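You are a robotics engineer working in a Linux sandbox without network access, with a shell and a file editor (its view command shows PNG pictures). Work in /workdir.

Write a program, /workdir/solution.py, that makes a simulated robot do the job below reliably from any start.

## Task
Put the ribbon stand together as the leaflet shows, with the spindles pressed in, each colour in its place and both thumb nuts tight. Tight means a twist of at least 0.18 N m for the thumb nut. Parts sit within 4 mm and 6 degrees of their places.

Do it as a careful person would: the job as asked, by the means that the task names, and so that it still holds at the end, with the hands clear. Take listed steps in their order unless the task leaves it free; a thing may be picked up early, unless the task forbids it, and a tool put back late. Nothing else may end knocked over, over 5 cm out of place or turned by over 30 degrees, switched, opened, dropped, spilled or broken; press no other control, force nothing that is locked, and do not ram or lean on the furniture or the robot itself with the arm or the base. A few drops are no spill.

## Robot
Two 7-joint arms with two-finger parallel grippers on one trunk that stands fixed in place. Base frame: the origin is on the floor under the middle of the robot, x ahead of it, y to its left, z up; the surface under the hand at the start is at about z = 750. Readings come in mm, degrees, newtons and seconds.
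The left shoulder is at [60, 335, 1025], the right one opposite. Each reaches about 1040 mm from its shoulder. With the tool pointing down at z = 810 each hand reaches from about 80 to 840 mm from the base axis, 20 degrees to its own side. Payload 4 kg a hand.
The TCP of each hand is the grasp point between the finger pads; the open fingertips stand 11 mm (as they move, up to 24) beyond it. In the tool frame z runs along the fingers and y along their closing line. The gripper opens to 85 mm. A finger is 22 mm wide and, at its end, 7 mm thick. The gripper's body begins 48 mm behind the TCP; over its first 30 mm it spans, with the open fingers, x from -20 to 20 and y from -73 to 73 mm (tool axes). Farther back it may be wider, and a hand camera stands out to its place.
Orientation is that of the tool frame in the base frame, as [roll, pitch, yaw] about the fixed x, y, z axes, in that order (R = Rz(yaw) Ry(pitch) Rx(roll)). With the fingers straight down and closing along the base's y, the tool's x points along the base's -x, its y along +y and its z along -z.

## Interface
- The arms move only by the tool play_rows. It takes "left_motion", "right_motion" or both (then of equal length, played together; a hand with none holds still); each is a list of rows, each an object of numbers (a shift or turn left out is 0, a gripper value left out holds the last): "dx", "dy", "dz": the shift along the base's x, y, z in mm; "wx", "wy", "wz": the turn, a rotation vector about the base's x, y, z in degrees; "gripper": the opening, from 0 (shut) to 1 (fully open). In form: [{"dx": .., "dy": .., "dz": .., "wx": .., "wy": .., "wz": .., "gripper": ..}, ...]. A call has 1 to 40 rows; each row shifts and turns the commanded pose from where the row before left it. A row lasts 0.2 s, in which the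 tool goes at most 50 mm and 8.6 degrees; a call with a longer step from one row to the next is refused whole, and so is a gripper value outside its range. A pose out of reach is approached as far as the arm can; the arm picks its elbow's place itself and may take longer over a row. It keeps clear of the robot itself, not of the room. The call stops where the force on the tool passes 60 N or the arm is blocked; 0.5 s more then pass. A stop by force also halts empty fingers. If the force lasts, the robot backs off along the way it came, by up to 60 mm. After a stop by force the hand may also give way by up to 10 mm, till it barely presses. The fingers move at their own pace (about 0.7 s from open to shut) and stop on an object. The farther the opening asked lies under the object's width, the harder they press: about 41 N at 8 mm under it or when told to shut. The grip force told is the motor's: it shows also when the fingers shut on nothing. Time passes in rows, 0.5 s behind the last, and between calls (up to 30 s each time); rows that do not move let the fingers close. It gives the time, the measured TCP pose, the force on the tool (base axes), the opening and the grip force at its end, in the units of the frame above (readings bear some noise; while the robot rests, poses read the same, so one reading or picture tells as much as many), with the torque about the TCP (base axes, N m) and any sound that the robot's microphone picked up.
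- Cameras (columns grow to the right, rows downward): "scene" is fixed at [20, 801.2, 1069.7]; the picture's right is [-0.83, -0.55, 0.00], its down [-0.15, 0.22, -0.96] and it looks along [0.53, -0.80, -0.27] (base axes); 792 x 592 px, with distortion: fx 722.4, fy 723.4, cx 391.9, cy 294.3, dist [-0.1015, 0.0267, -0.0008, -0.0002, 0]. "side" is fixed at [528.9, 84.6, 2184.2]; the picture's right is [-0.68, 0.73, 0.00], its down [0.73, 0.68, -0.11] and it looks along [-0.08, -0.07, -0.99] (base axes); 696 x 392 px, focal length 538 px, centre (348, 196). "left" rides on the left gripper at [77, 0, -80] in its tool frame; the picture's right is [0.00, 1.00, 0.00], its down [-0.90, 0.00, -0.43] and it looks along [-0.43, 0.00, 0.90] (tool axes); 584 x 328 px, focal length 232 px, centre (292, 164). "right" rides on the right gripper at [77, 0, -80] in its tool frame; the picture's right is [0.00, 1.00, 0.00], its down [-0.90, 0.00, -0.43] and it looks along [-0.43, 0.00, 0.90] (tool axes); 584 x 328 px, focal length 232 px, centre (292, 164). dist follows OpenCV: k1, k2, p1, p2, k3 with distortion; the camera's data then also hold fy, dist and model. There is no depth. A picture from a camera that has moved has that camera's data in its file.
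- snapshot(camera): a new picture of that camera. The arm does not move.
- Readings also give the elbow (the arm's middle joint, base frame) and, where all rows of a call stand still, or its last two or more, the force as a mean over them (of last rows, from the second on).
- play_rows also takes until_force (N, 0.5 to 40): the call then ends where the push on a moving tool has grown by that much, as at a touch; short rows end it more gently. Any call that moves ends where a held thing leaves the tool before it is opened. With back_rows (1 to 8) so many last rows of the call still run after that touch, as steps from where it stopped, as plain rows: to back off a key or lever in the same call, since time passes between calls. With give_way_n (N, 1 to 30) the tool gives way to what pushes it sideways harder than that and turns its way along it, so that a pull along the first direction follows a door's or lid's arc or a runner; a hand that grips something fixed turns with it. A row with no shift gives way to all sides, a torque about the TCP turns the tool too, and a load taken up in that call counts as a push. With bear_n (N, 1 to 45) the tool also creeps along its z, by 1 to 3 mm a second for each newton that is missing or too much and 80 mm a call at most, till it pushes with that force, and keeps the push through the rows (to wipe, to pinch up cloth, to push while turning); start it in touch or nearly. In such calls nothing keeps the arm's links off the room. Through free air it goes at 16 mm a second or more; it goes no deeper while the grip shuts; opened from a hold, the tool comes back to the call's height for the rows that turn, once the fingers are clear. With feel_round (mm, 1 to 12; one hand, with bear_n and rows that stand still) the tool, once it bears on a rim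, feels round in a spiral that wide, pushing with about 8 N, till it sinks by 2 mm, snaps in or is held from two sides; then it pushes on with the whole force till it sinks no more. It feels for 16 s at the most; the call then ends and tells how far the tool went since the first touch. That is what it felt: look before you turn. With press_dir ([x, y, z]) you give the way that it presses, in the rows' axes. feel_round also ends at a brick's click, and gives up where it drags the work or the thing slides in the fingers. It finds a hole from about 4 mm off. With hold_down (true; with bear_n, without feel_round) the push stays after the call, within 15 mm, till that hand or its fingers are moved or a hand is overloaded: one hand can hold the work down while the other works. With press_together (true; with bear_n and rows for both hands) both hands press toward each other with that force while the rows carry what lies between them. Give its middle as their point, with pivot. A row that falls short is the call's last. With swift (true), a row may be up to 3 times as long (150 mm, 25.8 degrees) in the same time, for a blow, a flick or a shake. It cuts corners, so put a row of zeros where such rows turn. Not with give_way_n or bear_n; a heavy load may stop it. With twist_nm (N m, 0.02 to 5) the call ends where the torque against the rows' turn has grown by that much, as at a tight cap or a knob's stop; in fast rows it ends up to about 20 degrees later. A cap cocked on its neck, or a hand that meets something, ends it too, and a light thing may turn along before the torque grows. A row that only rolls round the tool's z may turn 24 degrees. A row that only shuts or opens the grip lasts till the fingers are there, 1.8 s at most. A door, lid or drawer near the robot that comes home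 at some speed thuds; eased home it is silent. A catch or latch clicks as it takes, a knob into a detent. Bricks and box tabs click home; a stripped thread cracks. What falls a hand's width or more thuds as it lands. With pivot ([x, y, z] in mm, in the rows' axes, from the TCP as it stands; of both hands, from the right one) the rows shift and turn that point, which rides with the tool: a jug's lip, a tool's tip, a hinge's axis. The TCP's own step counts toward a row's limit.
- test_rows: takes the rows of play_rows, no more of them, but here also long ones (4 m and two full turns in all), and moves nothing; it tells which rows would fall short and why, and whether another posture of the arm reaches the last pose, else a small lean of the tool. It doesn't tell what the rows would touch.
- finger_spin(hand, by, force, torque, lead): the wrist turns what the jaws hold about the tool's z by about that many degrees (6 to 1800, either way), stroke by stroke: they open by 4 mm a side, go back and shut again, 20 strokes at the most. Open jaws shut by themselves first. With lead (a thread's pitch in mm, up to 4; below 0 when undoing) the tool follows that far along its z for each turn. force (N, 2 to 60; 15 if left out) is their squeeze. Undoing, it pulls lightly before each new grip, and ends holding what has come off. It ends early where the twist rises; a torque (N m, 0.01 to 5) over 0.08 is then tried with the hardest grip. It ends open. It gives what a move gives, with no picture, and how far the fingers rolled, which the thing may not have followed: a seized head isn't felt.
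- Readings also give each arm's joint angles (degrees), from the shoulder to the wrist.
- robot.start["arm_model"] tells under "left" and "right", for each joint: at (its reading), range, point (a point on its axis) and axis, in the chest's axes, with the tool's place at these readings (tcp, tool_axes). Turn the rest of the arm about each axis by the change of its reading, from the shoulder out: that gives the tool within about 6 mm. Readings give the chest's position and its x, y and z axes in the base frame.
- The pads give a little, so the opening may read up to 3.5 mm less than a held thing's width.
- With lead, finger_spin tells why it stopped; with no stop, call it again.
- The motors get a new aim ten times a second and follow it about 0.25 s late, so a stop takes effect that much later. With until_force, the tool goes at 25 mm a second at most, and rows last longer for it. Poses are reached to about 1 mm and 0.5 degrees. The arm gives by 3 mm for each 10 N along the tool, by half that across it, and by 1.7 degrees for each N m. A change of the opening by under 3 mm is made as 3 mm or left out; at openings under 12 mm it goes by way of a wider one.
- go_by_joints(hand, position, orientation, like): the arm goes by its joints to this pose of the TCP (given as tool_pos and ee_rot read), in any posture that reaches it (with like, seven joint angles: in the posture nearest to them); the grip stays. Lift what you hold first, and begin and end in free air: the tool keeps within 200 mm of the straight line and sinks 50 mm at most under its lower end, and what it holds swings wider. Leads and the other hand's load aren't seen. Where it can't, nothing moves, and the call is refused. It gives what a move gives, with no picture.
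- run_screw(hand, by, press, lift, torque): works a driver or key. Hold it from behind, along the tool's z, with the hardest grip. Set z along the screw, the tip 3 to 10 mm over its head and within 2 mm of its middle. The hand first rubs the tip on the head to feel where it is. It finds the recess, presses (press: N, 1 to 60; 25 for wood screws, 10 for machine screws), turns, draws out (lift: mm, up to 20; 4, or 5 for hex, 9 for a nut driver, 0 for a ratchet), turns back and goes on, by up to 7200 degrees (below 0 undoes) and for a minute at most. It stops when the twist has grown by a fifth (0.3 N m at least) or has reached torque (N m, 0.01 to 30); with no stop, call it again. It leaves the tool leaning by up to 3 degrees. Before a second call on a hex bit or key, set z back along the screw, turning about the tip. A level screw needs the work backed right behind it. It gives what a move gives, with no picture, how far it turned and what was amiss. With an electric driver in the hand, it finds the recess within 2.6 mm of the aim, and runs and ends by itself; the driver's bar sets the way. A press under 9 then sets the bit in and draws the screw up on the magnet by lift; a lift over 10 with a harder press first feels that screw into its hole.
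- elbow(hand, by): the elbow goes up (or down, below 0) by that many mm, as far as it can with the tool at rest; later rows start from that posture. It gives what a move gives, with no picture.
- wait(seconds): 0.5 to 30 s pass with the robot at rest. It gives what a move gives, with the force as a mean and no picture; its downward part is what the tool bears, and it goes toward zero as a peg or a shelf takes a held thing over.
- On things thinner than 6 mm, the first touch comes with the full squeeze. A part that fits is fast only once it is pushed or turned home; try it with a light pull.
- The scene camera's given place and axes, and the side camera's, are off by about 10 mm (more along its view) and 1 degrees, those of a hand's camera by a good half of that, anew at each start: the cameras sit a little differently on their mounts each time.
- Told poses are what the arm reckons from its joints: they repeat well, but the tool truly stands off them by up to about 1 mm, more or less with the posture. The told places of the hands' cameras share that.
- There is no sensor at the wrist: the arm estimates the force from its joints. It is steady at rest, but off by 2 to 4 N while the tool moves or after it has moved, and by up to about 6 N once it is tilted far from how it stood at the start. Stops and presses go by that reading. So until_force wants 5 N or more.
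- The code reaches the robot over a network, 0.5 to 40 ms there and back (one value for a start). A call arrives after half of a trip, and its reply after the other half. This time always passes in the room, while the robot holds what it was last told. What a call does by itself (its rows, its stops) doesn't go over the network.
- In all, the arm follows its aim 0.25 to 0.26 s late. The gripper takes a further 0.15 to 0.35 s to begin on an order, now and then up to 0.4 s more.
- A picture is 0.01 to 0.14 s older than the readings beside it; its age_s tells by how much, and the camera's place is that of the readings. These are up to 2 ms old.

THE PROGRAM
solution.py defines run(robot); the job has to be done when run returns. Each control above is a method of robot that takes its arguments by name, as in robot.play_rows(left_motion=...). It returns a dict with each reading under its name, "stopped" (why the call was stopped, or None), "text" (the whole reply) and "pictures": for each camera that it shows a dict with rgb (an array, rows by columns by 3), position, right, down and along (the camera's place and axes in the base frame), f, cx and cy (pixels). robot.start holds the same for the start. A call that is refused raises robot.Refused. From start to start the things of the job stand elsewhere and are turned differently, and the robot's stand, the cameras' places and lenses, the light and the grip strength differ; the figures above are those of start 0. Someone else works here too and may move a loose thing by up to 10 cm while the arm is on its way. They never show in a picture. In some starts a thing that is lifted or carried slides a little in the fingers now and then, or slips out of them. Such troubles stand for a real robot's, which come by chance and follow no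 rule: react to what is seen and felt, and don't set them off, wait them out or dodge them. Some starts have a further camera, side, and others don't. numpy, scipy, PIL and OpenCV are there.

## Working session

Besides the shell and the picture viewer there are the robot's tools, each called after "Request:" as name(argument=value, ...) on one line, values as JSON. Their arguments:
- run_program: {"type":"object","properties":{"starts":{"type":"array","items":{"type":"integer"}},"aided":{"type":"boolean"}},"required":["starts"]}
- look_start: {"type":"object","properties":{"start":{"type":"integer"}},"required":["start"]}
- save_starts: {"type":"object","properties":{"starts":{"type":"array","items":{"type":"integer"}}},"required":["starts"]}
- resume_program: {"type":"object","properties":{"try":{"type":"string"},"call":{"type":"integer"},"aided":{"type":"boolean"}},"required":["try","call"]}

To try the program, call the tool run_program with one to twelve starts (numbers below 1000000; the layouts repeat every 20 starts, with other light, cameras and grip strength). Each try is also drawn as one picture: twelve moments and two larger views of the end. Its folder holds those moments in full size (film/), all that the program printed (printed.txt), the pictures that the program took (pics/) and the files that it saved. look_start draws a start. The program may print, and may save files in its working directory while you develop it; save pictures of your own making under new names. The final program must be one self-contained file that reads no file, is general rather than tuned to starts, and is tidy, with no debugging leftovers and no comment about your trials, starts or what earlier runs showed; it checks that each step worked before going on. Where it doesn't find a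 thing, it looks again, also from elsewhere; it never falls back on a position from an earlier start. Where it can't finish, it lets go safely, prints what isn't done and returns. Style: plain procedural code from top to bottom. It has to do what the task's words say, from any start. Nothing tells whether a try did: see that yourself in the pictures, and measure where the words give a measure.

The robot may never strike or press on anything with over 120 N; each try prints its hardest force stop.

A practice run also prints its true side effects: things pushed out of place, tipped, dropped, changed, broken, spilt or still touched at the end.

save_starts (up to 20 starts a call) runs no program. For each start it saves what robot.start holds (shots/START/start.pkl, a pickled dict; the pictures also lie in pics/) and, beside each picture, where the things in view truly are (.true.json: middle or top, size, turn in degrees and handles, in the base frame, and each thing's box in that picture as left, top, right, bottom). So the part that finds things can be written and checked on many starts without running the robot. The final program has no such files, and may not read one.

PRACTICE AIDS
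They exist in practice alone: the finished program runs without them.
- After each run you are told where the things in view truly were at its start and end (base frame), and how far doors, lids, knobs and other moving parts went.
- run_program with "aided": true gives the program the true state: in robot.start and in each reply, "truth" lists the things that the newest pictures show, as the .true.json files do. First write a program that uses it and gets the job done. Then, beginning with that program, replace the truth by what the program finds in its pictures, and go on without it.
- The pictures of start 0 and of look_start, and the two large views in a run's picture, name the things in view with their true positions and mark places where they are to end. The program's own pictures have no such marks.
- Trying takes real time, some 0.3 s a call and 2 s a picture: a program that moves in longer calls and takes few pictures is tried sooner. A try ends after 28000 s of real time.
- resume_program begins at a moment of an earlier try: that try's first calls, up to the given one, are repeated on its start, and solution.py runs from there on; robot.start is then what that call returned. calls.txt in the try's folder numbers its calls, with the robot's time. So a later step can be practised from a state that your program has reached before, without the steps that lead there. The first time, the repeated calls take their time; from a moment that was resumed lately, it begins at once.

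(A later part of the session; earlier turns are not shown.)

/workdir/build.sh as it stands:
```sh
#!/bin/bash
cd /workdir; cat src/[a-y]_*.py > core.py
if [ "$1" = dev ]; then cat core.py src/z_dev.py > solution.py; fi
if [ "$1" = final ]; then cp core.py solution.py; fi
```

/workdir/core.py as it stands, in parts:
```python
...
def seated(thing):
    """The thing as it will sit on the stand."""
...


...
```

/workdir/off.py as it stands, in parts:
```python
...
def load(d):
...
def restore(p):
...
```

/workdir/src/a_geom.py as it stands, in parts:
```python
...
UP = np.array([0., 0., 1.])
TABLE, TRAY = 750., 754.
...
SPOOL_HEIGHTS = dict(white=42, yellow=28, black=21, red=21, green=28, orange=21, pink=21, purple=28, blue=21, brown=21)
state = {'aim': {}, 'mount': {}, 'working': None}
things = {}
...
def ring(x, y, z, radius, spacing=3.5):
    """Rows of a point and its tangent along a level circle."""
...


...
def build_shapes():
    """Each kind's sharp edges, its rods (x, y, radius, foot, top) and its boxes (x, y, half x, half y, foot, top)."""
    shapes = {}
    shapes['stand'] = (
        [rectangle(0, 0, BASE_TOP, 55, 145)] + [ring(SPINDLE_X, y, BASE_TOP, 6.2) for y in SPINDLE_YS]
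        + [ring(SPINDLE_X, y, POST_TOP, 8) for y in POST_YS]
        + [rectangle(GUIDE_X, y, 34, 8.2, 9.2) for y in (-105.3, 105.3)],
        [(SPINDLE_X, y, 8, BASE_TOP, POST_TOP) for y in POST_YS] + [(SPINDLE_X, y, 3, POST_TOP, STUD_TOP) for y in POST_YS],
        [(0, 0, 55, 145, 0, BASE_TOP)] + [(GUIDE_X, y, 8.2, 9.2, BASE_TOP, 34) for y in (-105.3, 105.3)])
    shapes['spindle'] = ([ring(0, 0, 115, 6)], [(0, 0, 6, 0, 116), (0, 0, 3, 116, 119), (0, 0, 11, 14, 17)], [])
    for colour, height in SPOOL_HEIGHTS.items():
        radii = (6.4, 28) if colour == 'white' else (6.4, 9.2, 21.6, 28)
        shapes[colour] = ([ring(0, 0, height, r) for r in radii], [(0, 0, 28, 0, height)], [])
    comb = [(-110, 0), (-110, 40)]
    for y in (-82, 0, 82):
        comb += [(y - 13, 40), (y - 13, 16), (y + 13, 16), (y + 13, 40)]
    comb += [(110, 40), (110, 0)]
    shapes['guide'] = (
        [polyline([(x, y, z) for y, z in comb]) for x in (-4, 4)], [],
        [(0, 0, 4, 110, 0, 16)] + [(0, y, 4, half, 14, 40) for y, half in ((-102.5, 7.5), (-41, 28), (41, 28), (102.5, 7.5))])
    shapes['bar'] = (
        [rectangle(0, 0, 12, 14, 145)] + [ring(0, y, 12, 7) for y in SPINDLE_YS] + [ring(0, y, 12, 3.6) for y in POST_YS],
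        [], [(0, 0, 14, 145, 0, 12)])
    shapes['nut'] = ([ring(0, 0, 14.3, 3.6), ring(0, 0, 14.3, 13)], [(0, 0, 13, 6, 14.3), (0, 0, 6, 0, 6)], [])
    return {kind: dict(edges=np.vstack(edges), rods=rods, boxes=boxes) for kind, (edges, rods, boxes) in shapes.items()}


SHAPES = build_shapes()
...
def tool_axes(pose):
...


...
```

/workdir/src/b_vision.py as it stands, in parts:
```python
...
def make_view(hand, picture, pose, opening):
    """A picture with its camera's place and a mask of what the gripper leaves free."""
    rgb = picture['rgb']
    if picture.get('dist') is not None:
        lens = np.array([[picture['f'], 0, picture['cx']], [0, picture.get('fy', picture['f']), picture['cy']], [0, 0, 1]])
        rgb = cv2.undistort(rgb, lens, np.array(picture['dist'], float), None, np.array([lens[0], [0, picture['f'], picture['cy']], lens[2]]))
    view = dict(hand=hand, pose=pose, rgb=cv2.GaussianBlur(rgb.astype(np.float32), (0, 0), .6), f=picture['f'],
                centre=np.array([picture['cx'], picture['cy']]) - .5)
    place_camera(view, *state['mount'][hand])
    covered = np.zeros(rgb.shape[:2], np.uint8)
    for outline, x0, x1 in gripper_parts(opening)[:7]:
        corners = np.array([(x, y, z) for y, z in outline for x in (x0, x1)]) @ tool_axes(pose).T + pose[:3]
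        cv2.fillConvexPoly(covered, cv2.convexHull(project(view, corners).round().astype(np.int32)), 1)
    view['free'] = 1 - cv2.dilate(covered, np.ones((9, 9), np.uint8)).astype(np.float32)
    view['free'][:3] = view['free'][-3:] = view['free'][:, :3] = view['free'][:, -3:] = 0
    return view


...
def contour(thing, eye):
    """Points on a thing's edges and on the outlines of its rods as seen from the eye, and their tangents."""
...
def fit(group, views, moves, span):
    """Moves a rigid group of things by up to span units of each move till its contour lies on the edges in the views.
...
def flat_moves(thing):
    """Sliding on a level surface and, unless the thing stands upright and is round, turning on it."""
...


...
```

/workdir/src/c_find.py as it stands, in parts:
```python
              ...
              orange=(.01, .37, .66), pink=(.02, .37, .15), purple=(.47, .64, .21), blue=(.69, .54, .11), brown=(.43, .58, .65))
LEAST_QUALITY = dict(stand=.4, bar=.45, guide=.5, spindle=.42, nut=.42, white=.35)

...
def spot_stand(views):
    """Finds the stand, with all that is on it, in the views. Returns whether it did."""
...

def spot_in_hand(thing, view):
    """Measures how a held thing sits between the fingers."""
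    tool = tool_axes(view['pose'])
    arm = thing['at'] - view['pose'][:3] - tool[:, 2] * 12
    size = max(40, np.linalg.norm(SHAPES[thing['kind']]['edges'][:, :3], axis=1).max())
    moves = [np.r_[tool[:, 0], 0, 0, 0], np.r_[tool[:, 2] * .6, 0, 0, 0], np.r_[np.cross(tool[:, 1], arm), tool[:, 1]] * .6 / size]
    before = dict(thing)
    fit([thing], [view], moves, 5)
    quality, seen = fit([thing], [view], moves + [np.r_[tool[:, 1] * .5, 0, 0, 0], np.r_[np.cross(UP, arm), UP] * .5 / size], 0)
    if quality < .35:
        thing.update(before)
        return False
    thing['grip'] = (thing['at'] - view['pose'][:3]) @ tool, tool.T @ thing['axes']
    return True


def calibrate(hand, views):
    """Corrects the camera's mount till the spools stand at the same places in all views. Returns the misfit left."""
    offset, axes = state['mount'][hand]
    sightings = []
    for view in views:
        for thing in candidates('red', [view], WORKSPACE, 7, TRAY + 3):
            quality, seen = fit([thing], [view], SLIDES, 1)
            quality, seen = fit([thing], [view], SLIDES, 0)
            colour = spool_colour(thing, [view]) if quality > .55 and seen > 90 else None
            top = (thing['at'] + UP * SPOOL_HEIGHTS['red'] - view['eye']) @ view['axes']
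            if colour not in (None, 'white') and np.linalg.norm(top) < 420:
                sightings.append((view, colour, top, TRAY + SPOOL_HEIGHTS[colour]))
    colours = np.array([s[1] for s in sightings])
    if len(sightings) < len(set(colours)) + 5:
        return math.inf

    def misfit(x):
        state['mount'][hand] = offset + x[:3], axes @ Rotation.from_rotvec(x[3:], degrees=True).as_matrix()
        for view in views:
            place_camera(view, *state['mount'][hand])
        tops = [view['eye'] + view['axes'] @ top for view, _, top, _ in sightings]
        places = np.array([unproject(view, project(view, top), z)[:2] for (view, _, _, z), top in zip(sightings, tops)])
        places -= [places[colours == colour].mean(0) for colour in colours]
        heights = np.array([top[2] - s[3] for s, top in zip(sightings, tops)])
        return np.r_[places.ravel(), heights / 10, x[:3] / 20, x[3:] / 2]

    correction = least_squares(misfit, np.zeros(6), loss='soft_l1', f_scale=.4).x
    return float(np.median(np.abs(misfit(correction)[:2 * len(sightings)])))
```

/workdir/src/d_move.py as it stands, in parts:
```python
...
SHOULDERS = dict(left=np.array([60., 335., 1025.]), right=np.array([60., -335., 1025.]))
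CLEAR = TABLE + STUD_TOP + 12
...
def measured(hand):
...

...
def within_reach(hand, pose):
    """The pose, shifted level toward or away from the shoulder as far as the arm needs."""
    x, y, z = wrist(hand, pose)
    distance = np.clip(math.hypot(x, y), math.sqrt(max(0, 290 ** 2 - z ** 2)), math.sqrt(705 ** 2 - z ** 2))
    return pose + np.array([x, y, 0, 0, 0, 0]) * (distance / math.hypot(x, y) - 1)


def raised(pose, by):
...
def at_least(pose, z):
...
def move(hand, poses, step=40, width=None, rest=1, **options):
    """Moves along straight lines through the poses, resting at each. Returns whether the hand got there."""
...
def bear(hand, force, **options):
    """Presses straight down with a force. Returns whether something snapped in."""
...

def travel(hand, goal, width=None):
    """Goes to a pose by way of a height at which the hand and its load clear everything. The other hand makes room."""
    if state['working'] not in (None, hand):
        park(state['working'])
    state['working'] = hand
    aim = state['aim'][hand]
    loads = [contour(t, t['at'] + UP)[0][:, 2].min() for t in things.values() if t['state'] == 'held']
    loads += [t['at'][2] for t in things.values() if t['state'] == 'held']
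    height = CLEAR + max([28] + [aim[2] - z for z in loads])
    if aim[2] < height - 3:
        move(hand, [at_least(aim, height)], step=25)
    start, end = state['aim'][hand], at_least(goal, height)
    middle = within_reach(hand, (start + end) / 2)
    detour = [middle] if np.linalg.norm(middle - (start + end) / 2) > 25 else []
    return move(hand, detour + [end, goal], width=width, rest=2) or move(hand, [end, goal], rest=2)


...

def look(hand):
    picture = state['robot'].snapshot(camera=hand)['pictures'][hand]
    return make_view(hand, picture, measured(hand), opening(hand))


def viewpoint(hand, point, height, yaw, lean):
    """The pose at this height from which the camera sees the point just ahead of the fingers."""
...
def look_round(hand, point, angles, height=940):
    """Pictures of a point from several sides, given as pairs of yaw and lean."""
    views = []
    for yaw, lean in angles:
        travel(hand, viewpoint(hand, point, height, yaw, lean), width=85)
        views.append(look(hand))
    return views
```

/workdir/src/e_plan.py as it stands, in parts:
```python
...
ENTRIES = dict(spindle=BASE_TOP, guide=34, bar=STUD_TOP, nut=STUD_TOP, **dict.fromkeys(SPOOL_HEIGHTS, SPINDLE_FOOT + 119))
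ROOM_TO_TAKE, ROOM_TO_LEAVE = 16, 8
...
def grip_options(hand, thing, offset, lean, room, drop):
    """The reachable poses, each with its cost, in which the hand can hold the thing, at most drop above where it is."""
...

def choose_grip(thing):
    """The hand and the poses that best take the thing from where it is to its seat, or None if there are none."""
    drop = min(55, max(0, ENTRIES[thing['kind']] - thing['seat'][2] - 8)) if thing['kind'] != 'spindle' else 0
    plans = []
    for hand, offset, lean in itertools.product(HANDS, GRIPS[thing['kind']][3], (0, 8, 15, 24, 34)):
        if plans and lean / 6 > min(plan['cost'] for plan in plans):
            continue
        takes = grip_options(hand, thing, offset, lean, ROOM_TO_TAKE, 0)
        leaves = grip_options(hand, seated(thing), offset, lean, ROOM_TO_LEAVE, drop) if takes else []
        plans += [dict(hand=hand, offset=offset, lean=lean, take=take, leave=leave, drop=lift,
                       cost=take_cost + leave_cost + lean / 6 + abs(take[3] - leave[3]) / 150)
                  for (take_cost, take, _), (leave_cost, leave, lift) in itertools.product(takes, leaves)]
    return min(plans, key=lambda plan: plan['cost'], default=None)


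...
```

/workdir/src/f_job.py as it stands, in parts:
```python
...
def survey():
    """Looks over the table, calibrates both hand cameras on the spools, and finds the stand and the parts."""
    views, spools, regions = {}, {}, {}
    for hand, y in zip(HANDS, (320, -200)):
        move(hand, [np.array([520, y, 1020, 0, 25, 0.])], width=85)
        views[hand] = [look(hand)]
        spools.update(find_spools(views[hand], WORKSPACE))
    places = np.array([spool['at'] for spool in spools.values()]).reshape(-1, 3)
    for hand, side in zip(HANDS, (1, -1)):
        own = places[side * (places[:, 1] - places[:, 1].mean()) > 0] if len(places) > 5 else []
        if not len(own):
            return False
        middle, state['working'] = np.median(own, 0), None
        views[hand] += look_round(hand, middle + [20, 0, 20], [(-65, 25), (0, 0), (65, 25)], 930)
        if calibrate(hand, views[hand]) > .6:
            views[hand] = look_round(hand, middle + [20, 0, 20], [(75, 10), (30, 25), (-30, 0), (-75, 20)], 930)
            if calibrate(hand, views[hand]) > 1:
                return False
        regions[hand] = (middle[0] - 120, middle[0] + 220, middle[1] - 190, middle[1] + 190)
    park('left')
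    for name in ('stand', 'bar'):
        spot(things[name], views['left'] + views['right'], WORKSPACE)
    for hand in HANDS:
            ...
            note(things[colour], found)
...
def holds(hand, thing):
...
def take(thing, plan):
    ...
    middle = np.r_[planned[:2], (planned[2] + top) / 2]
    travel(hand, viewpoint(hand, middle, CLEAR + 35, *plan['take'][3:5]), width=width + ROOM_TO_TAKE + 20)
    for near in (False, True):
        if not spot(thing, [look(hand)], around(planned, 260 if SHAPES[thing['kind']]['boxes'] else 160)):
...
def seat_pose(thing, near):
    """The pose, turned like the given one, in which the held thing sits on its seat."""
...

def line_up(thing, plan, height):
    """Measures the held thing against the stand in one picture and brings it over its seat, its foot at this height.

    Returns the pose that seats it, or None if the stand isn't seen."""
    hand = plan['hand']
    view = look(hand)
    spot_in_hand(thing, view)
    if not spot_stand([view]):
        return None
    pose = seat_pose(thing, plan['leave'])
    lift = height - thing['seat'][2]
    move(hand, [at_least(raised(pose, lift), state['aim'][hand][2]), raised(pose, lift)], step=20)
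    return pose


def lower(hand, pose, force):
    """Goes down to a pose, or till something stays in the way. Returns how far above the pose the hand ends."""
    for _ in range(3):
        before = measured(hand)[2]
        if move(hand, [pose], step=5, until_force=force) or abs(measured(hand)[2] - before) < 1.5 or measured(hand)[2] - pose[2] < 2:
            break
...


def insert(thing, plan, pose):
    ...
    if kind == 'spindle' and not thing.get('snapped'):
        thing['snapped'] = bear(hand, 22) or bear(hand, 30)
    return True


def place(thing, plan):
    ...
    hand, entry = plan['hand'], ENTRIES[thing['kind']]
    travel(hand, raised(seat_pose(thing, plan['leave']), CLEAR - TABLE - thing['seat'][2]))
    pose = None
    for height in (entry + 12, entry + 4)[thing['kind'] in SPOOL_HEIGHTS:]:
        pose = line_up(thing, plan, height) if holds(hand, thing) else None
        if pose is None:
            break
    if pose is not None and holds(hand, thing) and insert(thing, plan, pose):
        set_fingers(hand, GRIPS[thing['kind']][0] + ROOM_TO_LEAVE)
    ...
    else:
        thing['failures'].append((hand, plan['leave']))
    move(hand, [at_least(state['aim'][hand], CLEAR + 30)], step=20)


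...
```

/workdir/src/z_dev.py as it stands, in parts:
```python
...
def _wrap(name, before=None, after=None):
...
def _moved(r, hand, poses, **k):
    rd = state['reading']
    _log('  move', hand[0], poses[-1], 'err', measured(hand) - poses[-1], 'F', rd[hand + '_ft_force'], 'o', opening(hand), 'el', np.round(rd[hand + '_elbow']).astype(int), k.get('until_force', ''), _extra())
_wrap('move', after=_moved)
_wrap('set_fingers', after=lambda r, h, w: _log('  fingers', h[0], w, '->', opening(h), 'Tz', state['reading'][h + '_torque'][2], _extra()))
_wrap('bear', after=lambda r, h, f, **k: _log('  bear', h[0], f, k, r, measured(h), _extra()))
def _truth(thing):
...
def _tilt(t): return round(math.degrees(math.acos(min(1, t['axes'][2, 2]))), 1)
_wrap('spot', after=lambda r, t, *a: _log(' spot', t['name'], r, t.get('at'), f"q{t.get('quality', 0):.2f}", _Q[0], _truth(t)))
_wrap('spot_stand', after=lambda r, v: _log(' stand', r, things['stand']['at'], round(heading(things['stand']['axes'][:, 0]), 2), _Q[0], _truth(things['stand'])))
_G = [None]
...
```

```bash
cd /workdir && python3 - <<'E'
p='src/a_geom.py'; s=open(p).read()
s=s.replace("shapes['spindle'] = ([ring(0, 0, 115, 6)], [(0, 0, 6, 0, 116), (0, 0, 3, 116, 119), (0, 0, 11, 14, 17)], [])",
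"shapes['spindle'] = ([ring(0, 0, 111, 6), ring(0, 0, 119, 3)],\n                         [(0, 0, 6, 0, 111), (0, 0, 4.5, 111, 115), (0, 0, 3, 115, 119), (0, 0, 11, 14, 17)], [])")
open(p,'w').write(s)
p='src/b_vision.py'; s=open(p).read()
s=s.replace("np.ones((9, 9), np.uint8)","np.ones((3, 7), np.uint8)")
open(p,'w').write(s)
p='src/c_find.py'; s=open(p).read()
a=s.index('def spot_in_hand'); b=s.index('def calibrate')
s=s[:a]+'''def spot_in_hand(thing, view):
    """Measures how a held thing sits between the fingers. Its height and tilt are only changed if it clearly slid."""
    tool = tool_axes(view['pose'])
    arm = thing['at'] - view['pose'][:3] - tool[:, 2] * 12
    size = max(40, np.linalg.norm(SHAPES[thing['kind']]['edges'][:, :3], axis=1).max())
    level = [np.r_[np.cross(tool[:, 1], UP), 0, 0, 0]]
    sliding = level + [np.r_[UP, 0, 0, 0], np.r_[np.cross(tool[:, 1], arm), tool[:, 1]] / size]
    sideways = [np.r_[tool[:, 1], 0, 0, 0], np.r_[np.cross(UP, arm), UP] / size / 2][:len(flat_moves(thing)) - 1]
    fits = []
    for moves, span in ((level, 7), (sliding, 8)):
        trial = dict(thing)
        fit([trial], [view], moves, span)
        quality, seen = fit([trial], [view], moves + sideways, 1)
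        fits.append((quality, trial))
    (kept_quality, kept), (slid_quality, slid) = fits
    clearly = abs(slid['at'][2] - kept['at'][2]) > 2.5 or slid['axes'][:, 2] @ kept['axes'][:, 2] < math.cos(math.radians(2))
    quality, best = fits[bool(clearly and slid_quality > kept_quality + .03)]
    thing['dbg'] = [(round(q, 2), ((t['at'] - thing['at']) @ tool).round(1), round(math.degrees(math.acos(min(1, t['axes'][2, 2]))), 1)) for q, t in fits], best is slid
    if quality > .35:
        thing.update(at=best['at'], axes=best['axes'], grip=((best['at'] - view['pose'][:3]) @ tool, tool.T @ best['axes']))
    return quality > .35


'''+s[b:]
open(p,'w').write(s)
E
./build.sh; cat > t24.py <<'E'
from off import *
import sys
ims=[]
for d in sys.argv[1:]:
    s=load(d)
    for i,p in enumerate(s):
        if p['tag']!='line_up': continue
        v=restore(p); t=[t for t in things.values() if t['state']=='held'][0]
        if len(t['failures'])>1: continue
        t0=time.time(); spot_in_hand(t,v); dt=time.time()-t0; spot_stand([v])
        c=t['at']+t['axes'][:,2]*59.5
        x=min([x for x in p['truth'] if 'spindle' in x['name']],key=lambda x:np.linalg.norm(c-x['centre']))
        print(d[-2:],i,len(t['failures']),t['dbg'],'err',c-x['centre'],x['tilt'],'foot-seat',(t['at']-seated(t)['at']),round(dt,2))
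E
python3 t24.py runs/012_start{40,41,51}; cat t13.py
```

```text
40 10 0 ([(0.75, array([-0.3, -0.3,  0. ]), 0.2), (0.85, array([-1.3, -0.2,  2. ]), 0.6)], False) err [1.35 0.58 0.3 ] 0 foot-seat [ -0.4   -0.56 142.45] 0.06
40 11 0 ([(0.59, array([-0.3, -0.1, -0. ]), 0.1), (0.81, array([-1.3, -0. ,  1.6]), 0.3)], False) err [ 0.86 -0.63  0.63] 0 foot-seat [-0.12  0.76 24.71] 0.05
40 12 1 ([(0.7, array([-2.2,  0.2,  0. ]), 0.1), (0.73, array([-2.9,  0.2,  0.1]), 0.2)], False) err [-0.21  0.31 -1.42] 1 foot-seat [ -2.29   1.06 141.88] 0.05
40 13 1 ([(0.6, array([-1.2,  0.1,  0. ]), 0.2), (0.74, array([-2.7,  0.1,  3.5]), 0.6)], True) err [-1.46  1.17 -1.68] 1 foot-seat [-1.91  1.85 21.15] 0.05
40 17 0 ([(0.59, array([-0.8, -0.5, -0. ]), 0.1), (0.67, array([-2.8, -0.5,  2.1]), 0.4)], False) err [ 0.57  0.2  -0.5 ] 0 foot-seat [  0.25  56.39 143.07] 0.05
40 18 0 ([(0.43, array([-2.7,  0. , -0. ]), 1.0), (0.68, array([-4.2, -0.1,  1.8]), 0.4)], False) err [-0.95  0.56 -0.75] 0 foot-seat [ -0.47  56.58 142.46] 0.05
40 19 1 ([(0.47, array([-0.2, -0.1, -0. ]), 1.8), (0.78, array([-2.6, -0. ,  0.7]), 1.2)], False) err [ 1.84 -0.11  0.13] 1 foot-seat [  7.72  50.81 142.35] 0.05
40 20 1 ([(0.45, array([-0.8,  0.2, -0. ]), 1.9), (0.79, array([-2. ,  0.2,  3.2]), 1.3)], True) err [ 0.04  0.53 -0.91] 1 foot-seat [  5.34  51.57 141.32] 0.05
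41 16 0 ([(0.63, array([4.1, 0.1, 0. ]), 0.2), (0.76, array([3. , 0.2, 2.8]), 1.3)], True) err [-2.32  0.13 -2.54] 0 foot-seat [  3.57  -1.57 139.63] 0.05
41 17 0 ([(0.5, array([-0.8, -0. ,  0. ]), 0.3), (0.8, array([-1.7,  0. ,  2.9]), 0.4)], True) err [-2.03 -0.8  -1.71] 0 foot-seat [-0.65  1.55 22.62] 0.05
41 21 0 ([(0.61, array([-0.6,  0.5, -0. ]), 0.0), (0.61, array([-1.3,  0.7,  0.3]), 0.2)], False) err [-0.4  -1.06 -0.2 ] 0 foot-seat [ -0.66  -1.04 141.65] 0.05
41 22 0 ([(0.42, array([-0.6, -0.1,  0. ]), 0.2), (0.64, array([-2.8, -0. ,  4.1]), 0.6)], True) err [-1.81 -0.32 -2.03] 0 foot-seat [-2.76  1.09 21.8 ] 0.05
41 26 0 ([(0.56, array([-0.1,  0.3, -0. ]), 0.5), (0.64, array([-1.4,  0.3,  0.5]), 0.4)], False) err [-0.02 -1.26 -0.  ] 0 foot-seat [ -0.33  -1.   139.94] 0.05
41 27 0 ([(0.35, array([-0.9, -0.1,  0. ]), 0.1), (0.54, array([-1.8,  0.1,  1.8]), 0.7)], False) err [ 1.28 -1.23  2.22] 0 foot-seat [-0.65  0.97 25.7 ] 0.05
41 28 1 ([(0.4, array([-3. ,  0.1, -0. ]), 0.1), (0.74, array([-6.6,  0.3,  4.4]), 1.4)], True) err [-1.72 -1.15 -1.47] 2 foot-seat [ -6.79   1.14 136.41] 0.05
41 29 1 ([(0.33, array([-0.4, -0.2, -0. ]), 0.2), (0.49, array([-3. , -0.1,  5.2]), 1.1)], True) err [-2.83 -0.61  0.82] 2 foot-seat [-2.45  1.37 21.38] 0.05
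51 10 0 ([(0.65, array([-0.7,  0. , -0.3]), 0.1), (0.0, array([-3.3,  0. ,  2.9]), 0.5)], False) err [ 0.57  0.19 -0.19] 0 foot-seat [-15.26  43.27 142.48] 0.04
51 11 0 ([(0.7, array([-0.7,  0. , -0.3]), 0.1), (0.0, array([-2.1,  0. ,  0.8]), 0.1)], False) err [ 0.49  0.1  -0.19] 0 foot-seat [-15.31  43.19 142.47] 0.03
51 12 1 ([(0.73, array([-0.6,  0.1, -0.3]), 2.6), (0.0, array([-2.5, -0. ,  1.5]), 2.6)], False) err [ 0.07 -0.01  0.21] 3 foot-seat [  0.43  38.17 136.21] 0.03
51 13 1 ([(0.74, array([-0.6,  0.1, -0.3]), 2.6), (0.0, array([-2.5, -0. ,  1.5]), 2.6)], False) err [ 0.07 -0.    0.11] 3 foot-seat [  0.41  38.16 135.97] 0.03
from off import *
cal=pickle.load(open('v/cal.pkl','rb'))
ims=[]
for d in sorted(glob.glob('runs/011_*'))[:8]:
    s=load(d); T=truth(s); state['mount'].update(cal[d])
    vs={h:[V(p) for p in s if p['cam']==h and p['tag'] in('survey','cal')] for h in HANDS}
    allv=vs['left']+vs['right']
    things['stand']=max(candidates('stand',allv,WORKSPACE,1,TABLE),key=lambda t:t['quality'])
    for h,kind,name,reg in (('left','spindle','spindle',(260,900,100,680)),('right','guide','guide',(260,900,-540,0))):
        sp=find_spools(vs[h],reg); things.update(sp)
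        c0=np.median([t['at'] for t in sp.values()],0)
        region=(c0[0]-120,c0[0]+220,c0[1]-200,c0[1]+200)
        c=candidates(kind,vs[h],region,8,TRAY); out=[]
        for t in c:
            near=min([u for u in T if name in u['name']],key=lambda u:np.hypot(*(np.array(u['centre'][:2])-t['at'][:2])))
            e=t['at'][:2]-near['centre'][:2]
            out.append(f"{e[0]:.0f},{e[1]:.0f} s{t['score']:.2f} q{t['quality']:.2f}")
        print(d[-2:],kind,' | '.join(out))
    g=dict(kind='guide',at=np.r_[near['centre'][:2],TRAY],axes=np.eye(3),state='loose')
    print('   true', fit([g],vs['right'],flat_moves(g),2), g['at'][:2]-near['centre'][:2])
    if len(ims)<6: ims+= [draw(v,[g],3)[:600,400:1500] for v in vs['right'][1:3]]
mont(ims,2,'v/m.png',.8)
```

```bash
cd /workdir && python3 - <<'E'
p='src/c_find.py'; s=open(p).read()
a=s.index('def spot_in_hand'); b=s.index('def calibrate')
s=s[:a]+'''def spot_in_hand(thing, view):
    """Measures how a held thing sits between the fingers. Its height is only changed if it clearly slid."""
    tool = tool_axes(view['pose'])
    arm = thing['at'] - view['pose'][:3] - tool[:, 2] * 12
    size = max(60, np.linalg.norm(SHAPES[thing['kind']]['edges'][:, :3], axis=1).max())
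    level = [np.r_[np.cross(tool[:, 1], UP), 0, 0, 0], np.r_[np.cross(tool[:, 1], arm), tool[:, 1]] / size]
    sideways = [np.r_[tool[:, 1], 0, 0, 0], np.r_[np.cross(UP, arm), UP] / size / 2][:len(flat_moves(thing)) - 1]
    fits = []
    for moves in (level, level + [np.r_[UP, 0, 0, 0]]):
        trial = dict(thing)
        fit([trial], [view], moves, 7)
        fits.append((fit([trial], [view], moves + sideways, 1)[0], trial))
    slid = abs(fits[1][1]['at'][2] - thing['at'][2]) > 3.5 and fits[1][0] > fits[0][0]
    quality, best = fits[int(slid)]
    thing['dbg'] = [(round(q, 2), ((t['at'] - thing['at']) @ tool).round(1), round(math.degrees(math.acos(min(1, t['axes'][2, 2]))), 1)) for q, t in fits], slid
    if quality > .35:
        thing.update(at=best['at'], axes=best['axes'], grip=((best['at'] - view['pose'][:3]) @ tool, tool.T @ best['axes']))
    return quality > .35


'''+s[b:]
open(p,'w').write(s)
E
./build.sh; python3 t24.py runs/012_start{40,41,51}; sed -i 's/,(.right.,.guide.,.guide.,(260,900,-540,0)))/,)/; /g=dict(kind/,$d' t13.py; time python3 t13.py
```

```text
40 10 0 ([(0.76, array([-0.6, -0.3, -0. ]), 0.4), (0.85, array([-1.3, -0.2,  1.9]), 0.6)], np.False_) err [1.26 0.64 0.3 ] 0 foot-seat [ -0.66  -0.35 142.47] 0.06
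40 11 0 ([(0.68, array([-0.9, -0.1, -0. ]), 0.6), (0.8, array([-1.3, -0. ,  1.6]), 0.3)], np.False_) err [ 0.77 -0.56  0.62] 0 foot-seat [-0.63  1.13 24.7 ] 0.05
40 12 1 ([(0.73, array([-2.8,  0.2,  0. ]), 0.2), (0.78, array([-3. ,  0.2,  0.5]), 0.0)], np.False_) err [-0.48  0.47 -1.43] 1 foot-seat [ -2.85   1.45 141.87] 0.05
40 13 1 ([(0.62, array([-0.7,  0.1,  0. ]), 0.5), (0.72, array([-1.1,  0.1,  1.2]), 1.2)], np.False_) err [-0.61  0.64  1.81] 1 foot-seat [-0.2   0.69 24.64] 0.05
40 17 0 ([(0.64, array([-2. , -0.5, -0. ]), 0.6), (0.68, array([-2.8, -0.5,  1.9]), 0.2)], np.False_) err [ 0.08  0.44 -0.5 ] 0 foot-seat [ -0.86  56.84 143.07] 0.05
40 18 0 ([(0.66, array([-3.5, -0.2,  0. ]), 0.5), (0.7, array([-4. , -0.2,  1.1]), 0.1)], np.False_) err [-0.16  0.52 -0.77] 0 foot-seat [ -1.15  57.06 142.43] 0.05
40 19 1 ([(0.73, array([-2.2, -0. , -0. ]), 1.0), (0.78, array([-2.7, -0. ,  0.9]), 1.3)], np.False_) err [0.93 0.17 0.11] 1 foot-seat [  5.83  51.42 142.32] 0.05
40 20 1 ([(0.7, array([-1.4,  0.1,  0. ]), 0.9), (0.78, array([-2.2,  0.2,  3.4]), 1.3)], np.False_) err [ 2.27 -0.07  2.26] 1 foot-seat [  5.96  51.49 144.47] 0.05
41 16 0 ([(0.63, array([ 4.6,  0.1, -0. ]), 3.1), (0.76, array([3.1, 0.2, 2.5]), 1.2)], np.False_) err [-2.48  0.29  0.26] 0 foot-seat [  4.89  -2.4  142.5 ] 0.05
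41 17 0 ([(0.66, array([-0.8, -0. ,  0.1]), 1.2), (0.81, array([-1.7,  0. ,  2.8]), 0.4)], np.False_) err [ 0.09 -2.12  1.09] 0 foot-seat [ 0.15  1.1  25.43] 0.05
41 21 0 ([(0.61, array([-1.1,  0.7, -0. ]), 0.3), (0.61, array([-1.2,  0.5,  0.4]), 0.1)], np.False_) err [-0.65 -1.17 -0.2 ] 0 foot-seat [ -1.22  -1.07 141.65] 0.05
41 22 0 ([(0.44, array([-0.8, -0.1,  0. ]), 0.8), (0.62, array([-1.8, -0. ,  2.8]), 0.3)], np.False_) err [ 0.33 -0.84  2.08] 0 foot-seat [-0.79  0.61 25.92] 0.05
41 26 0 ([(0.61, array([-1. ,  0.3, -0. ]), 0.5), (0.64, array([-1.4,  0.3,  0.6]), 0.4)], np.False_) err [-0.37 -1.15  0.  ] 0 foot-seat [ -1.22  -0.79 139.97] 0.05
41 27 0 ([(0.5, array([-1.1,  0.1,  0. ]), 1.5), (0.49, array([-1.7,  0.1,  1.4]), 0.9)], np.False_) err [ 1.57 -1.35  2.19] 0 foot-seat [-1.74  1.17 25.69] 0.05
41 28 1 ([(0.35, array([-3.7, -0. ,  0. ]), 0.8), (0.65, array([-6.3,  0.3,  4.1]), 1.8)], True) err [-1.1  -1.27 -1.1 ] 2 foot-seat [ -6.48   1.09 136.8 ] 0.05
41 29 1 ([(0.33, array([-0.5, -0.3,  0. ]), 0.7), (0.5, array([-3.,  0.,  5.]), 0.8)], True) err [-2.46 -0.8   1.04] 2 foot-seat [-2.46  1.27 21.59] 0.05
51 10 0 ([(0.65, array([-0.7,  0. , -0.3]), 0.1), (0.0, array([-1.8,  0. ,  0.7]), 0.1)], np.False_) err [ 0.55  0.19 -0.19] 0 foot-seat [-15.31  43.3  142.48] 0.03
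51 11 0 ([(0.7, array([-0.7,  0. , -0.3]), 0.1), (0.0, array([-1.8,  0. ,  0.7]), 0.1)], np.False_) err [ 0.48  0.11 -0.19] 0 foot-seat [-15.33  43.2  142.47] 0.03
51 12 1 ([(0.74, array([-0.9,  0.1, -0.5]), 2.4), (0.0, array([-1.9, -0. ,  0.6]), 2.6)], np.False_) err [-0.09  0.08  0.21] 3 foot-seat [  0.1   38.34 136.2 ] 0.03
51 13 1 ([(0.72, array([-0.8,  0.1, -0.4]), 2.5), (0.0, array([-1.9, -0. ,  0.6]), 2.6)], np.False_) err [0.   0.04 0.11] 3 foot-seat [  0.27  38.23 135.97] 0.03
21 spindle 2,-1 s0.32 q0.59 | 3,-1 s0.27 q0.55 | 1,-1 s0.17 q0.59 | 20,-5 s0.16 q0.28 | -73,8 s0.16 q0.19 | 25,5 s0.15 q0.25 | 75,-22 s0.14 q0.23 | -83,-165 s0.11 q0.19
23 spindle -1,1 s0.39 q0.73 | -3,-148 s0.33 q0.40 | -74,5 s0.32 q0.26 | -1,1 s0.23 q0.75 | -134,-20 s0.21 q0.30 | 69,22 s0.20 q0.35 | -1,1 s0.20 q0.68 | -169,-161 s0.12 q0.18
24 spindle -0,1 s0.40 q0.67 | -0,1 s0.31 q0.63 | -0,1 s0.29 q0.65 | -74,12 s0.22 q0.24 | 17,-4 s0.20 q0.33 | 62,19 s0.19 q0.30 | 63,0 s0.16 q0.33 | 64,-22 s0.16 q0.35
26 spindle -1,-2 s0.33 q0.59 | -0,-2 s0.26 q0.64 | -0,-2 s0.25 q0.61 | -1,-144 s0.25 q0.30 | 14,8 s0.23 q0.38 | -13,-149 s0.22 q0.32 | -138,-171 s0.19 q0.26 | 20,-8 s0.16 q0.28
31 spindle -0,1 s0.32 q0.66 | 0,0 s0.26 q0.69 | 1,0 s0.25 q0.67 | -76,0 s0.16 q0.25 | 73,20 s0.15 q0.33 | -179,-115 s0.14 q0.28 | -139,-171 s0.14 q0.19 | 18,7 s0.13 q0.29
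32 spindle -0,2 s0.36 q0.66 | -0,2 s0.24 q0.66 | -0,2 s0.20 q0.68 | 14,7 s0.19 q0.33 | 4,-139 s0.17 q0.26 | 74,21 s0.16 q0.32 | -120,-157 s0.15 q0.24 | 16,16 s0.14 q0.32
33 spindle 0,0 s0.40 q0.72 | -0,0 s0.33 q0.73 | -0,-0 s0.24 q0.67 | 74,18 s0.16 q0.33 | 17,14 s0.13 q0.31 | 36,28 s0.13 q0.26 | 17,6 s0.13 q0.31 | -95,1 s0.11 q0.21
38 spindle -0,0 s0.42 q0.70 | 1,-151 s0.39 q0.35 | -0,0 s0.35 q0.72 | -0,0 s0.26 q0.66 | -69,6 s0.24 q0.24 | 17,15 s0.17 q0.32 | 74,19 s0.14 q0.32 | 15,-4 s0.13 q0.34
real	0m18.275s
user	0m20.995s
sys	0m0.400s
```

```bash
cd /workdir && python3 - <<'E'
p='src/c_find.py'; s=open(p).read()
s=s.replace("spindle=.42","spindle=.45")
s=s.replace("""    thing['dbg'] = [(round(q, 2), ((t['at'] - thing['at']) @ tool).round(1), round(math.degrees(math.acos(min(1, t['axes'][2, 2]))), 1)) for q, t in fits], slid
""","")
open(p,'w').write(s)

p='src/d_move.py'; s=open(p).read()
a=s.index('def travel'); b=s.index('def look(')
s=s[:a]+'''def plain_posture(hand, pose):
    """Goes by the joints to a high pose, so that the elbow ends up on top and no joint is near its end."""
    orientation = Rotation.from_matrix(tool_axes(pose)).as_euler('xyz', degrees=True)
    state['reading'] = state['robot'].go_by_joints(hand=hand, position=pose[:3].tolist(), orientation=orientation.tolist(),
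                                                   like=[0, 25, 0, 75, 0, 70, 0])
    state['aim'][hand] = pose
    state['aim'][hand] = measured(hand)


def travel(hand, goal, width=None):
    """Goes to a pose at a height at which the hand and its load clear everything, after the other hand has made room.

    Returns whether the hand got there."""
    if state['working'] not in (None, hand):
        park(state['working'])
    state['working'] = hand
    loads = [min(t['at'][2], contour(t, t['at'] + UP)[0][:, 2].min()) for t in things.values() if t['state'] == 'held']
    height = CLEAR + max([28] + [state['aim'][hand][2] - z for z in loads])
    for attempt in range(3):
        if attempt == 2:
            move(hand, [at_least(state['aim'][hand], height + 70)])
            plain_posture(hand, np.r_[SHOULDERS[hand][:2] + [450, 0], height + 70, 0, 0, 0])
        if state['aim'][hand][2] < height - 3 and np.abs(state['aim'][hand] - goal).max() > 8:
            move(hand, [at_least(state['aim'][hand], height)], step=25)
        start, end = state['aim'][hand], at_least(goal, state['aim'][hand][2] if attempt == 1 else height)
        middle = within_reach(hand, (start + end) / 2)
        detour = [middle] if np.linalg.norm(middle - (start + end) / 2) > 25 else []
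        if move(hand, detour + [end, goal], width=width, rest=2):
            return True
    return False


def park(hand):
    """Draws a hand back to its own side."""
    side = 1 if hand == 'left' else -1
    travel(hand, np.array([400, side * 430, CLEAR + 45, side * 45, 0, 0.]))
    state['working'] = None


'''+s[b:]
s=s.replace("""        travel(hand, viewpoint(hand, point, height, yaw, lean), width=85)
""","""        travel(hand, viewpoint(hand, point, height, yaw, lean), width=85)
""")
s=s.replace("np.clip(math.hypot(x, y), math.sqrt(max(0, 290 ** 2 - z ** 2)), math.sqrt(705 ** 2 - z ** 2))","np.clip(math.hypot(x, y), 310, math.sqrt(705 ** 2 - z ** 2))")
open(p,'w').write(s)

p='src/e_plan.py'; s=open(p).read()
s=s.replace('''def choose_grip(thing):
    """The hand and the poses that best take the thing from where it is to its seat, or None if there are none."""
    drop = min(55, max(0, ENTRIES[thing['kind']] - thing['seat'][2] - 8)) if thing['kind'] != 'spindle' else 0
''','''def leave_options(hand, thing, offset, lean):
    """The poses in which the hand can let go of the thing on its seat, or as little above it as the fingers need."""
    drop = min(55, max(0, ENTRIES[thing['kind']] - thing['seat'][2] - 8)) if thing['kind'] != 'spindle' else 0
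    return grip_options(hand, seated(thing), offset, lean, ROOM_TO_LEAVE, drop)


def choose_grip(thing):
    """The hand and the poses that best take the thing from where it is to its seat, or None if there are none."""
''')
s=s.replace("leaves = grip_options(hand, seated(thing), offset, lean, ROOM_TO_LEAVE, drop) if takes else []","leaves = leave_options(hand, thing, offset, lean) if takes else []")
open(p,'w').write(s)

p='src/f_job.py'; s=open(p).read()
s=s.replace("        move(hand, [np.array([520, y, 1020, 0, 25, 0.])], width=85)\n","        plain_posture(hand, np.array([540, y, 1020, 0, 25, 0.]))\n")
s=s.replace("    park('left')\n","    park('left')\n")
s=s.replace("""    travel(hand, viewpoint(hand, middle, CLEAR + 35, *plan['take'][3:5]), width=width + ROOM_TO_TAKE + 20)
""","""    if not travel(hand, viewpoint(hand, middle, CLEAR + 35, *plan['take'][3:5]), width=width + ROOM_TO_TAKE + 20):
        thing['failures'].append((hand, plan['take']))
        return
""")
a=s.index('def line_up'); b=s.index('def lower')
s=s[:a]+'''def line_up(thing, plan, height):
    """Measures the held thing against the stand in one picture and brings it over its seat, its foot at this height.

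    Returns the pose that seats it, or None if the thing isn't there."""
    hand = plan['hand']
    view = look(hand)
    if not holds(hand, thing):
        return None
    spot_in_hand(thing, view)
    if not spot_stand([view]):
        return None
    pose = seat_pose(thing, plan['leave'])
    above = raised(pose, height - thing['seat'][2])
    if np.abs(above - state['aim'][hand])[[0, 1, 3]].max() > 15:
        return None
    move(hand, [at_least(above, state['aim'][hand][2]), at_least(above, state['aim'][hand][2] - 1000)], step=20)
    return pose if np.abs(measured(hand) - above).max() < 3 else None


'''+s[b:]
s=s.replace("at_least(above, state['aim'][hand][2] - 1000)","above")
s=s.replace("""        thing['snapped'] = bear(hand, 22) or bear(hand, 30)
""","""        thing['snapped'] = any(bear(hand, force) for force in (26, 32, 38, 44))
""")
s=s.replace("""    travel(hand, raised(seat_pose(thing, plan['leave']), CLEAR - TABLE - thing['seat'][2]))
    pose = None
    for height in (entry + 12, entry + 4)[thing['kind'] in SPOOL_HEIGHTS:]:
        pose = line_up(thing, plan, height) if holds(hand, thing) else None
        if pose is None:
            break
""","""    options = leave_options(hand, thing, plan['offset'], plan['lean'])
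    if options:
        _, plan['leave'], plan['drop'] = min(options, key=lambda option: option[0] + abs(option[1][3] - plan['leave'][3]) / 150)
    pose = None
    if options and travel(hand, raised(seat_pose(thing, plan['leave']), CLEAR - TABLE - thing['seat'][2])):
        for height in (entry + 12, entry + 4)[thing['kind'] in SPOOL_HEIGHTS:]:
            pose = line_up(thing, plan, height)
            if pose is None:
                break
""")
s=s.replace("""    else:
        thing['failures'].append((hand, plan['leave']))
    move""","""    elif pose is None:
        thing['failures'].append((hand, plan['leave']))
    move""")
open(p,'w').write(s)

p='src/z_dev.py'; s=open(p).read()
s=s.replace("'el', np.round(rd[hand + '_elbow']).astype(int),","'el', np.round(rd[hand + '_joint angles']).astype(int),")
s=s.replace("_wrap('move', after=_moved)","_wrap('move', after=_moved)\n_wrap('plain_posture', after=lambda r, h, p: _moved(r, h, [p]))")
s=s.replace("_truth(t)))\n_wrap('calibrate'","_truth(t)))\n_wrap('calibrate'")
open(p,'w').write(s)
E
./build.sh dev; grep -n "def place" -A28 src/f_job.py; python3 -c "
import pickle
s=pickle.load(open('shots/0/start.pkl','rb')); print([k for k in s])"
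```

```text
187:def place(thing, plan):
188-    """Carries the held thing to its seat and lets go of it there. Leaves it placed, or else still held or lost."""
189-    hand, entry = plan['hand'], ENTRIES[thing['kind']]
190-    options = leave_options(hand, thing, plan['offset'], plan['lean'])
191-    if options:
192-        _, plan['leave'], plan['drop'] = min(options, key=lambda option: option[0] + abs(option[1][3] - plan['leave'][3]) / 150)
193-    pose = None
194-    if options and travel(hand, raised(seat_pose(thing, plan['leave']), CLEAR - TABLE - thing['seat'][2])):
195-        for height in (entry + 12, entry + 4)[thing['kind'] in SPOOL_HEIGHTS:]:
196-            pose = line_up(thing, plan, height)
197-            if pose is None:
198-                break
199-    if pose is not None and holds(hand, thing) and insert(thing, plan, pose):
200-        set_fingers(hand, GRIPS[thing['kind']][0] + ROOM_TO_LEAVE)
201-        thing.update(seated(thing), state='placed')
202-    elif not holds(hand, thing):
203-        thing['state'] = 'lost'
204-    elif pose is None:
205-        thing['failures'].append((hand, plan['leave']))
206-    move(hand, [at_least(state['aim'][hand], CLEAR + 30)], step=20)
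207-
208-
209-def seen_seated(thing, hand):
210-    """Looks whether a thing sits on its seat."""
211-    yaw = state['aim'][hand][3]
212-    for turn in (0, 50):
213-        yaw += turn * np.sign(azimuth(hand, thing['at']) - yaw)
214-        views = look_round(hand, thing['at'] + 20 * UP, [(yaw, state['aim'][hand][4])], CLEAR + 45)
215-        if spot_stand(views):
['stopped', 'text', 'clock', 'left_tool_pos', 'left_ee_rot', 'left_ft_force', 'left_torque', 'left_opening', 'left_finger_force', 'left_joint angles', 'left_elbow', 'right_tool_pos', 'right_ee_rot', 'right_ft_force', 'right_torque', 'right_opening', 'right_finger_force', 'right_joint angles', 'right_elbow', 'chest position', 'chest axes', 'pictures', 'arm_model']
```

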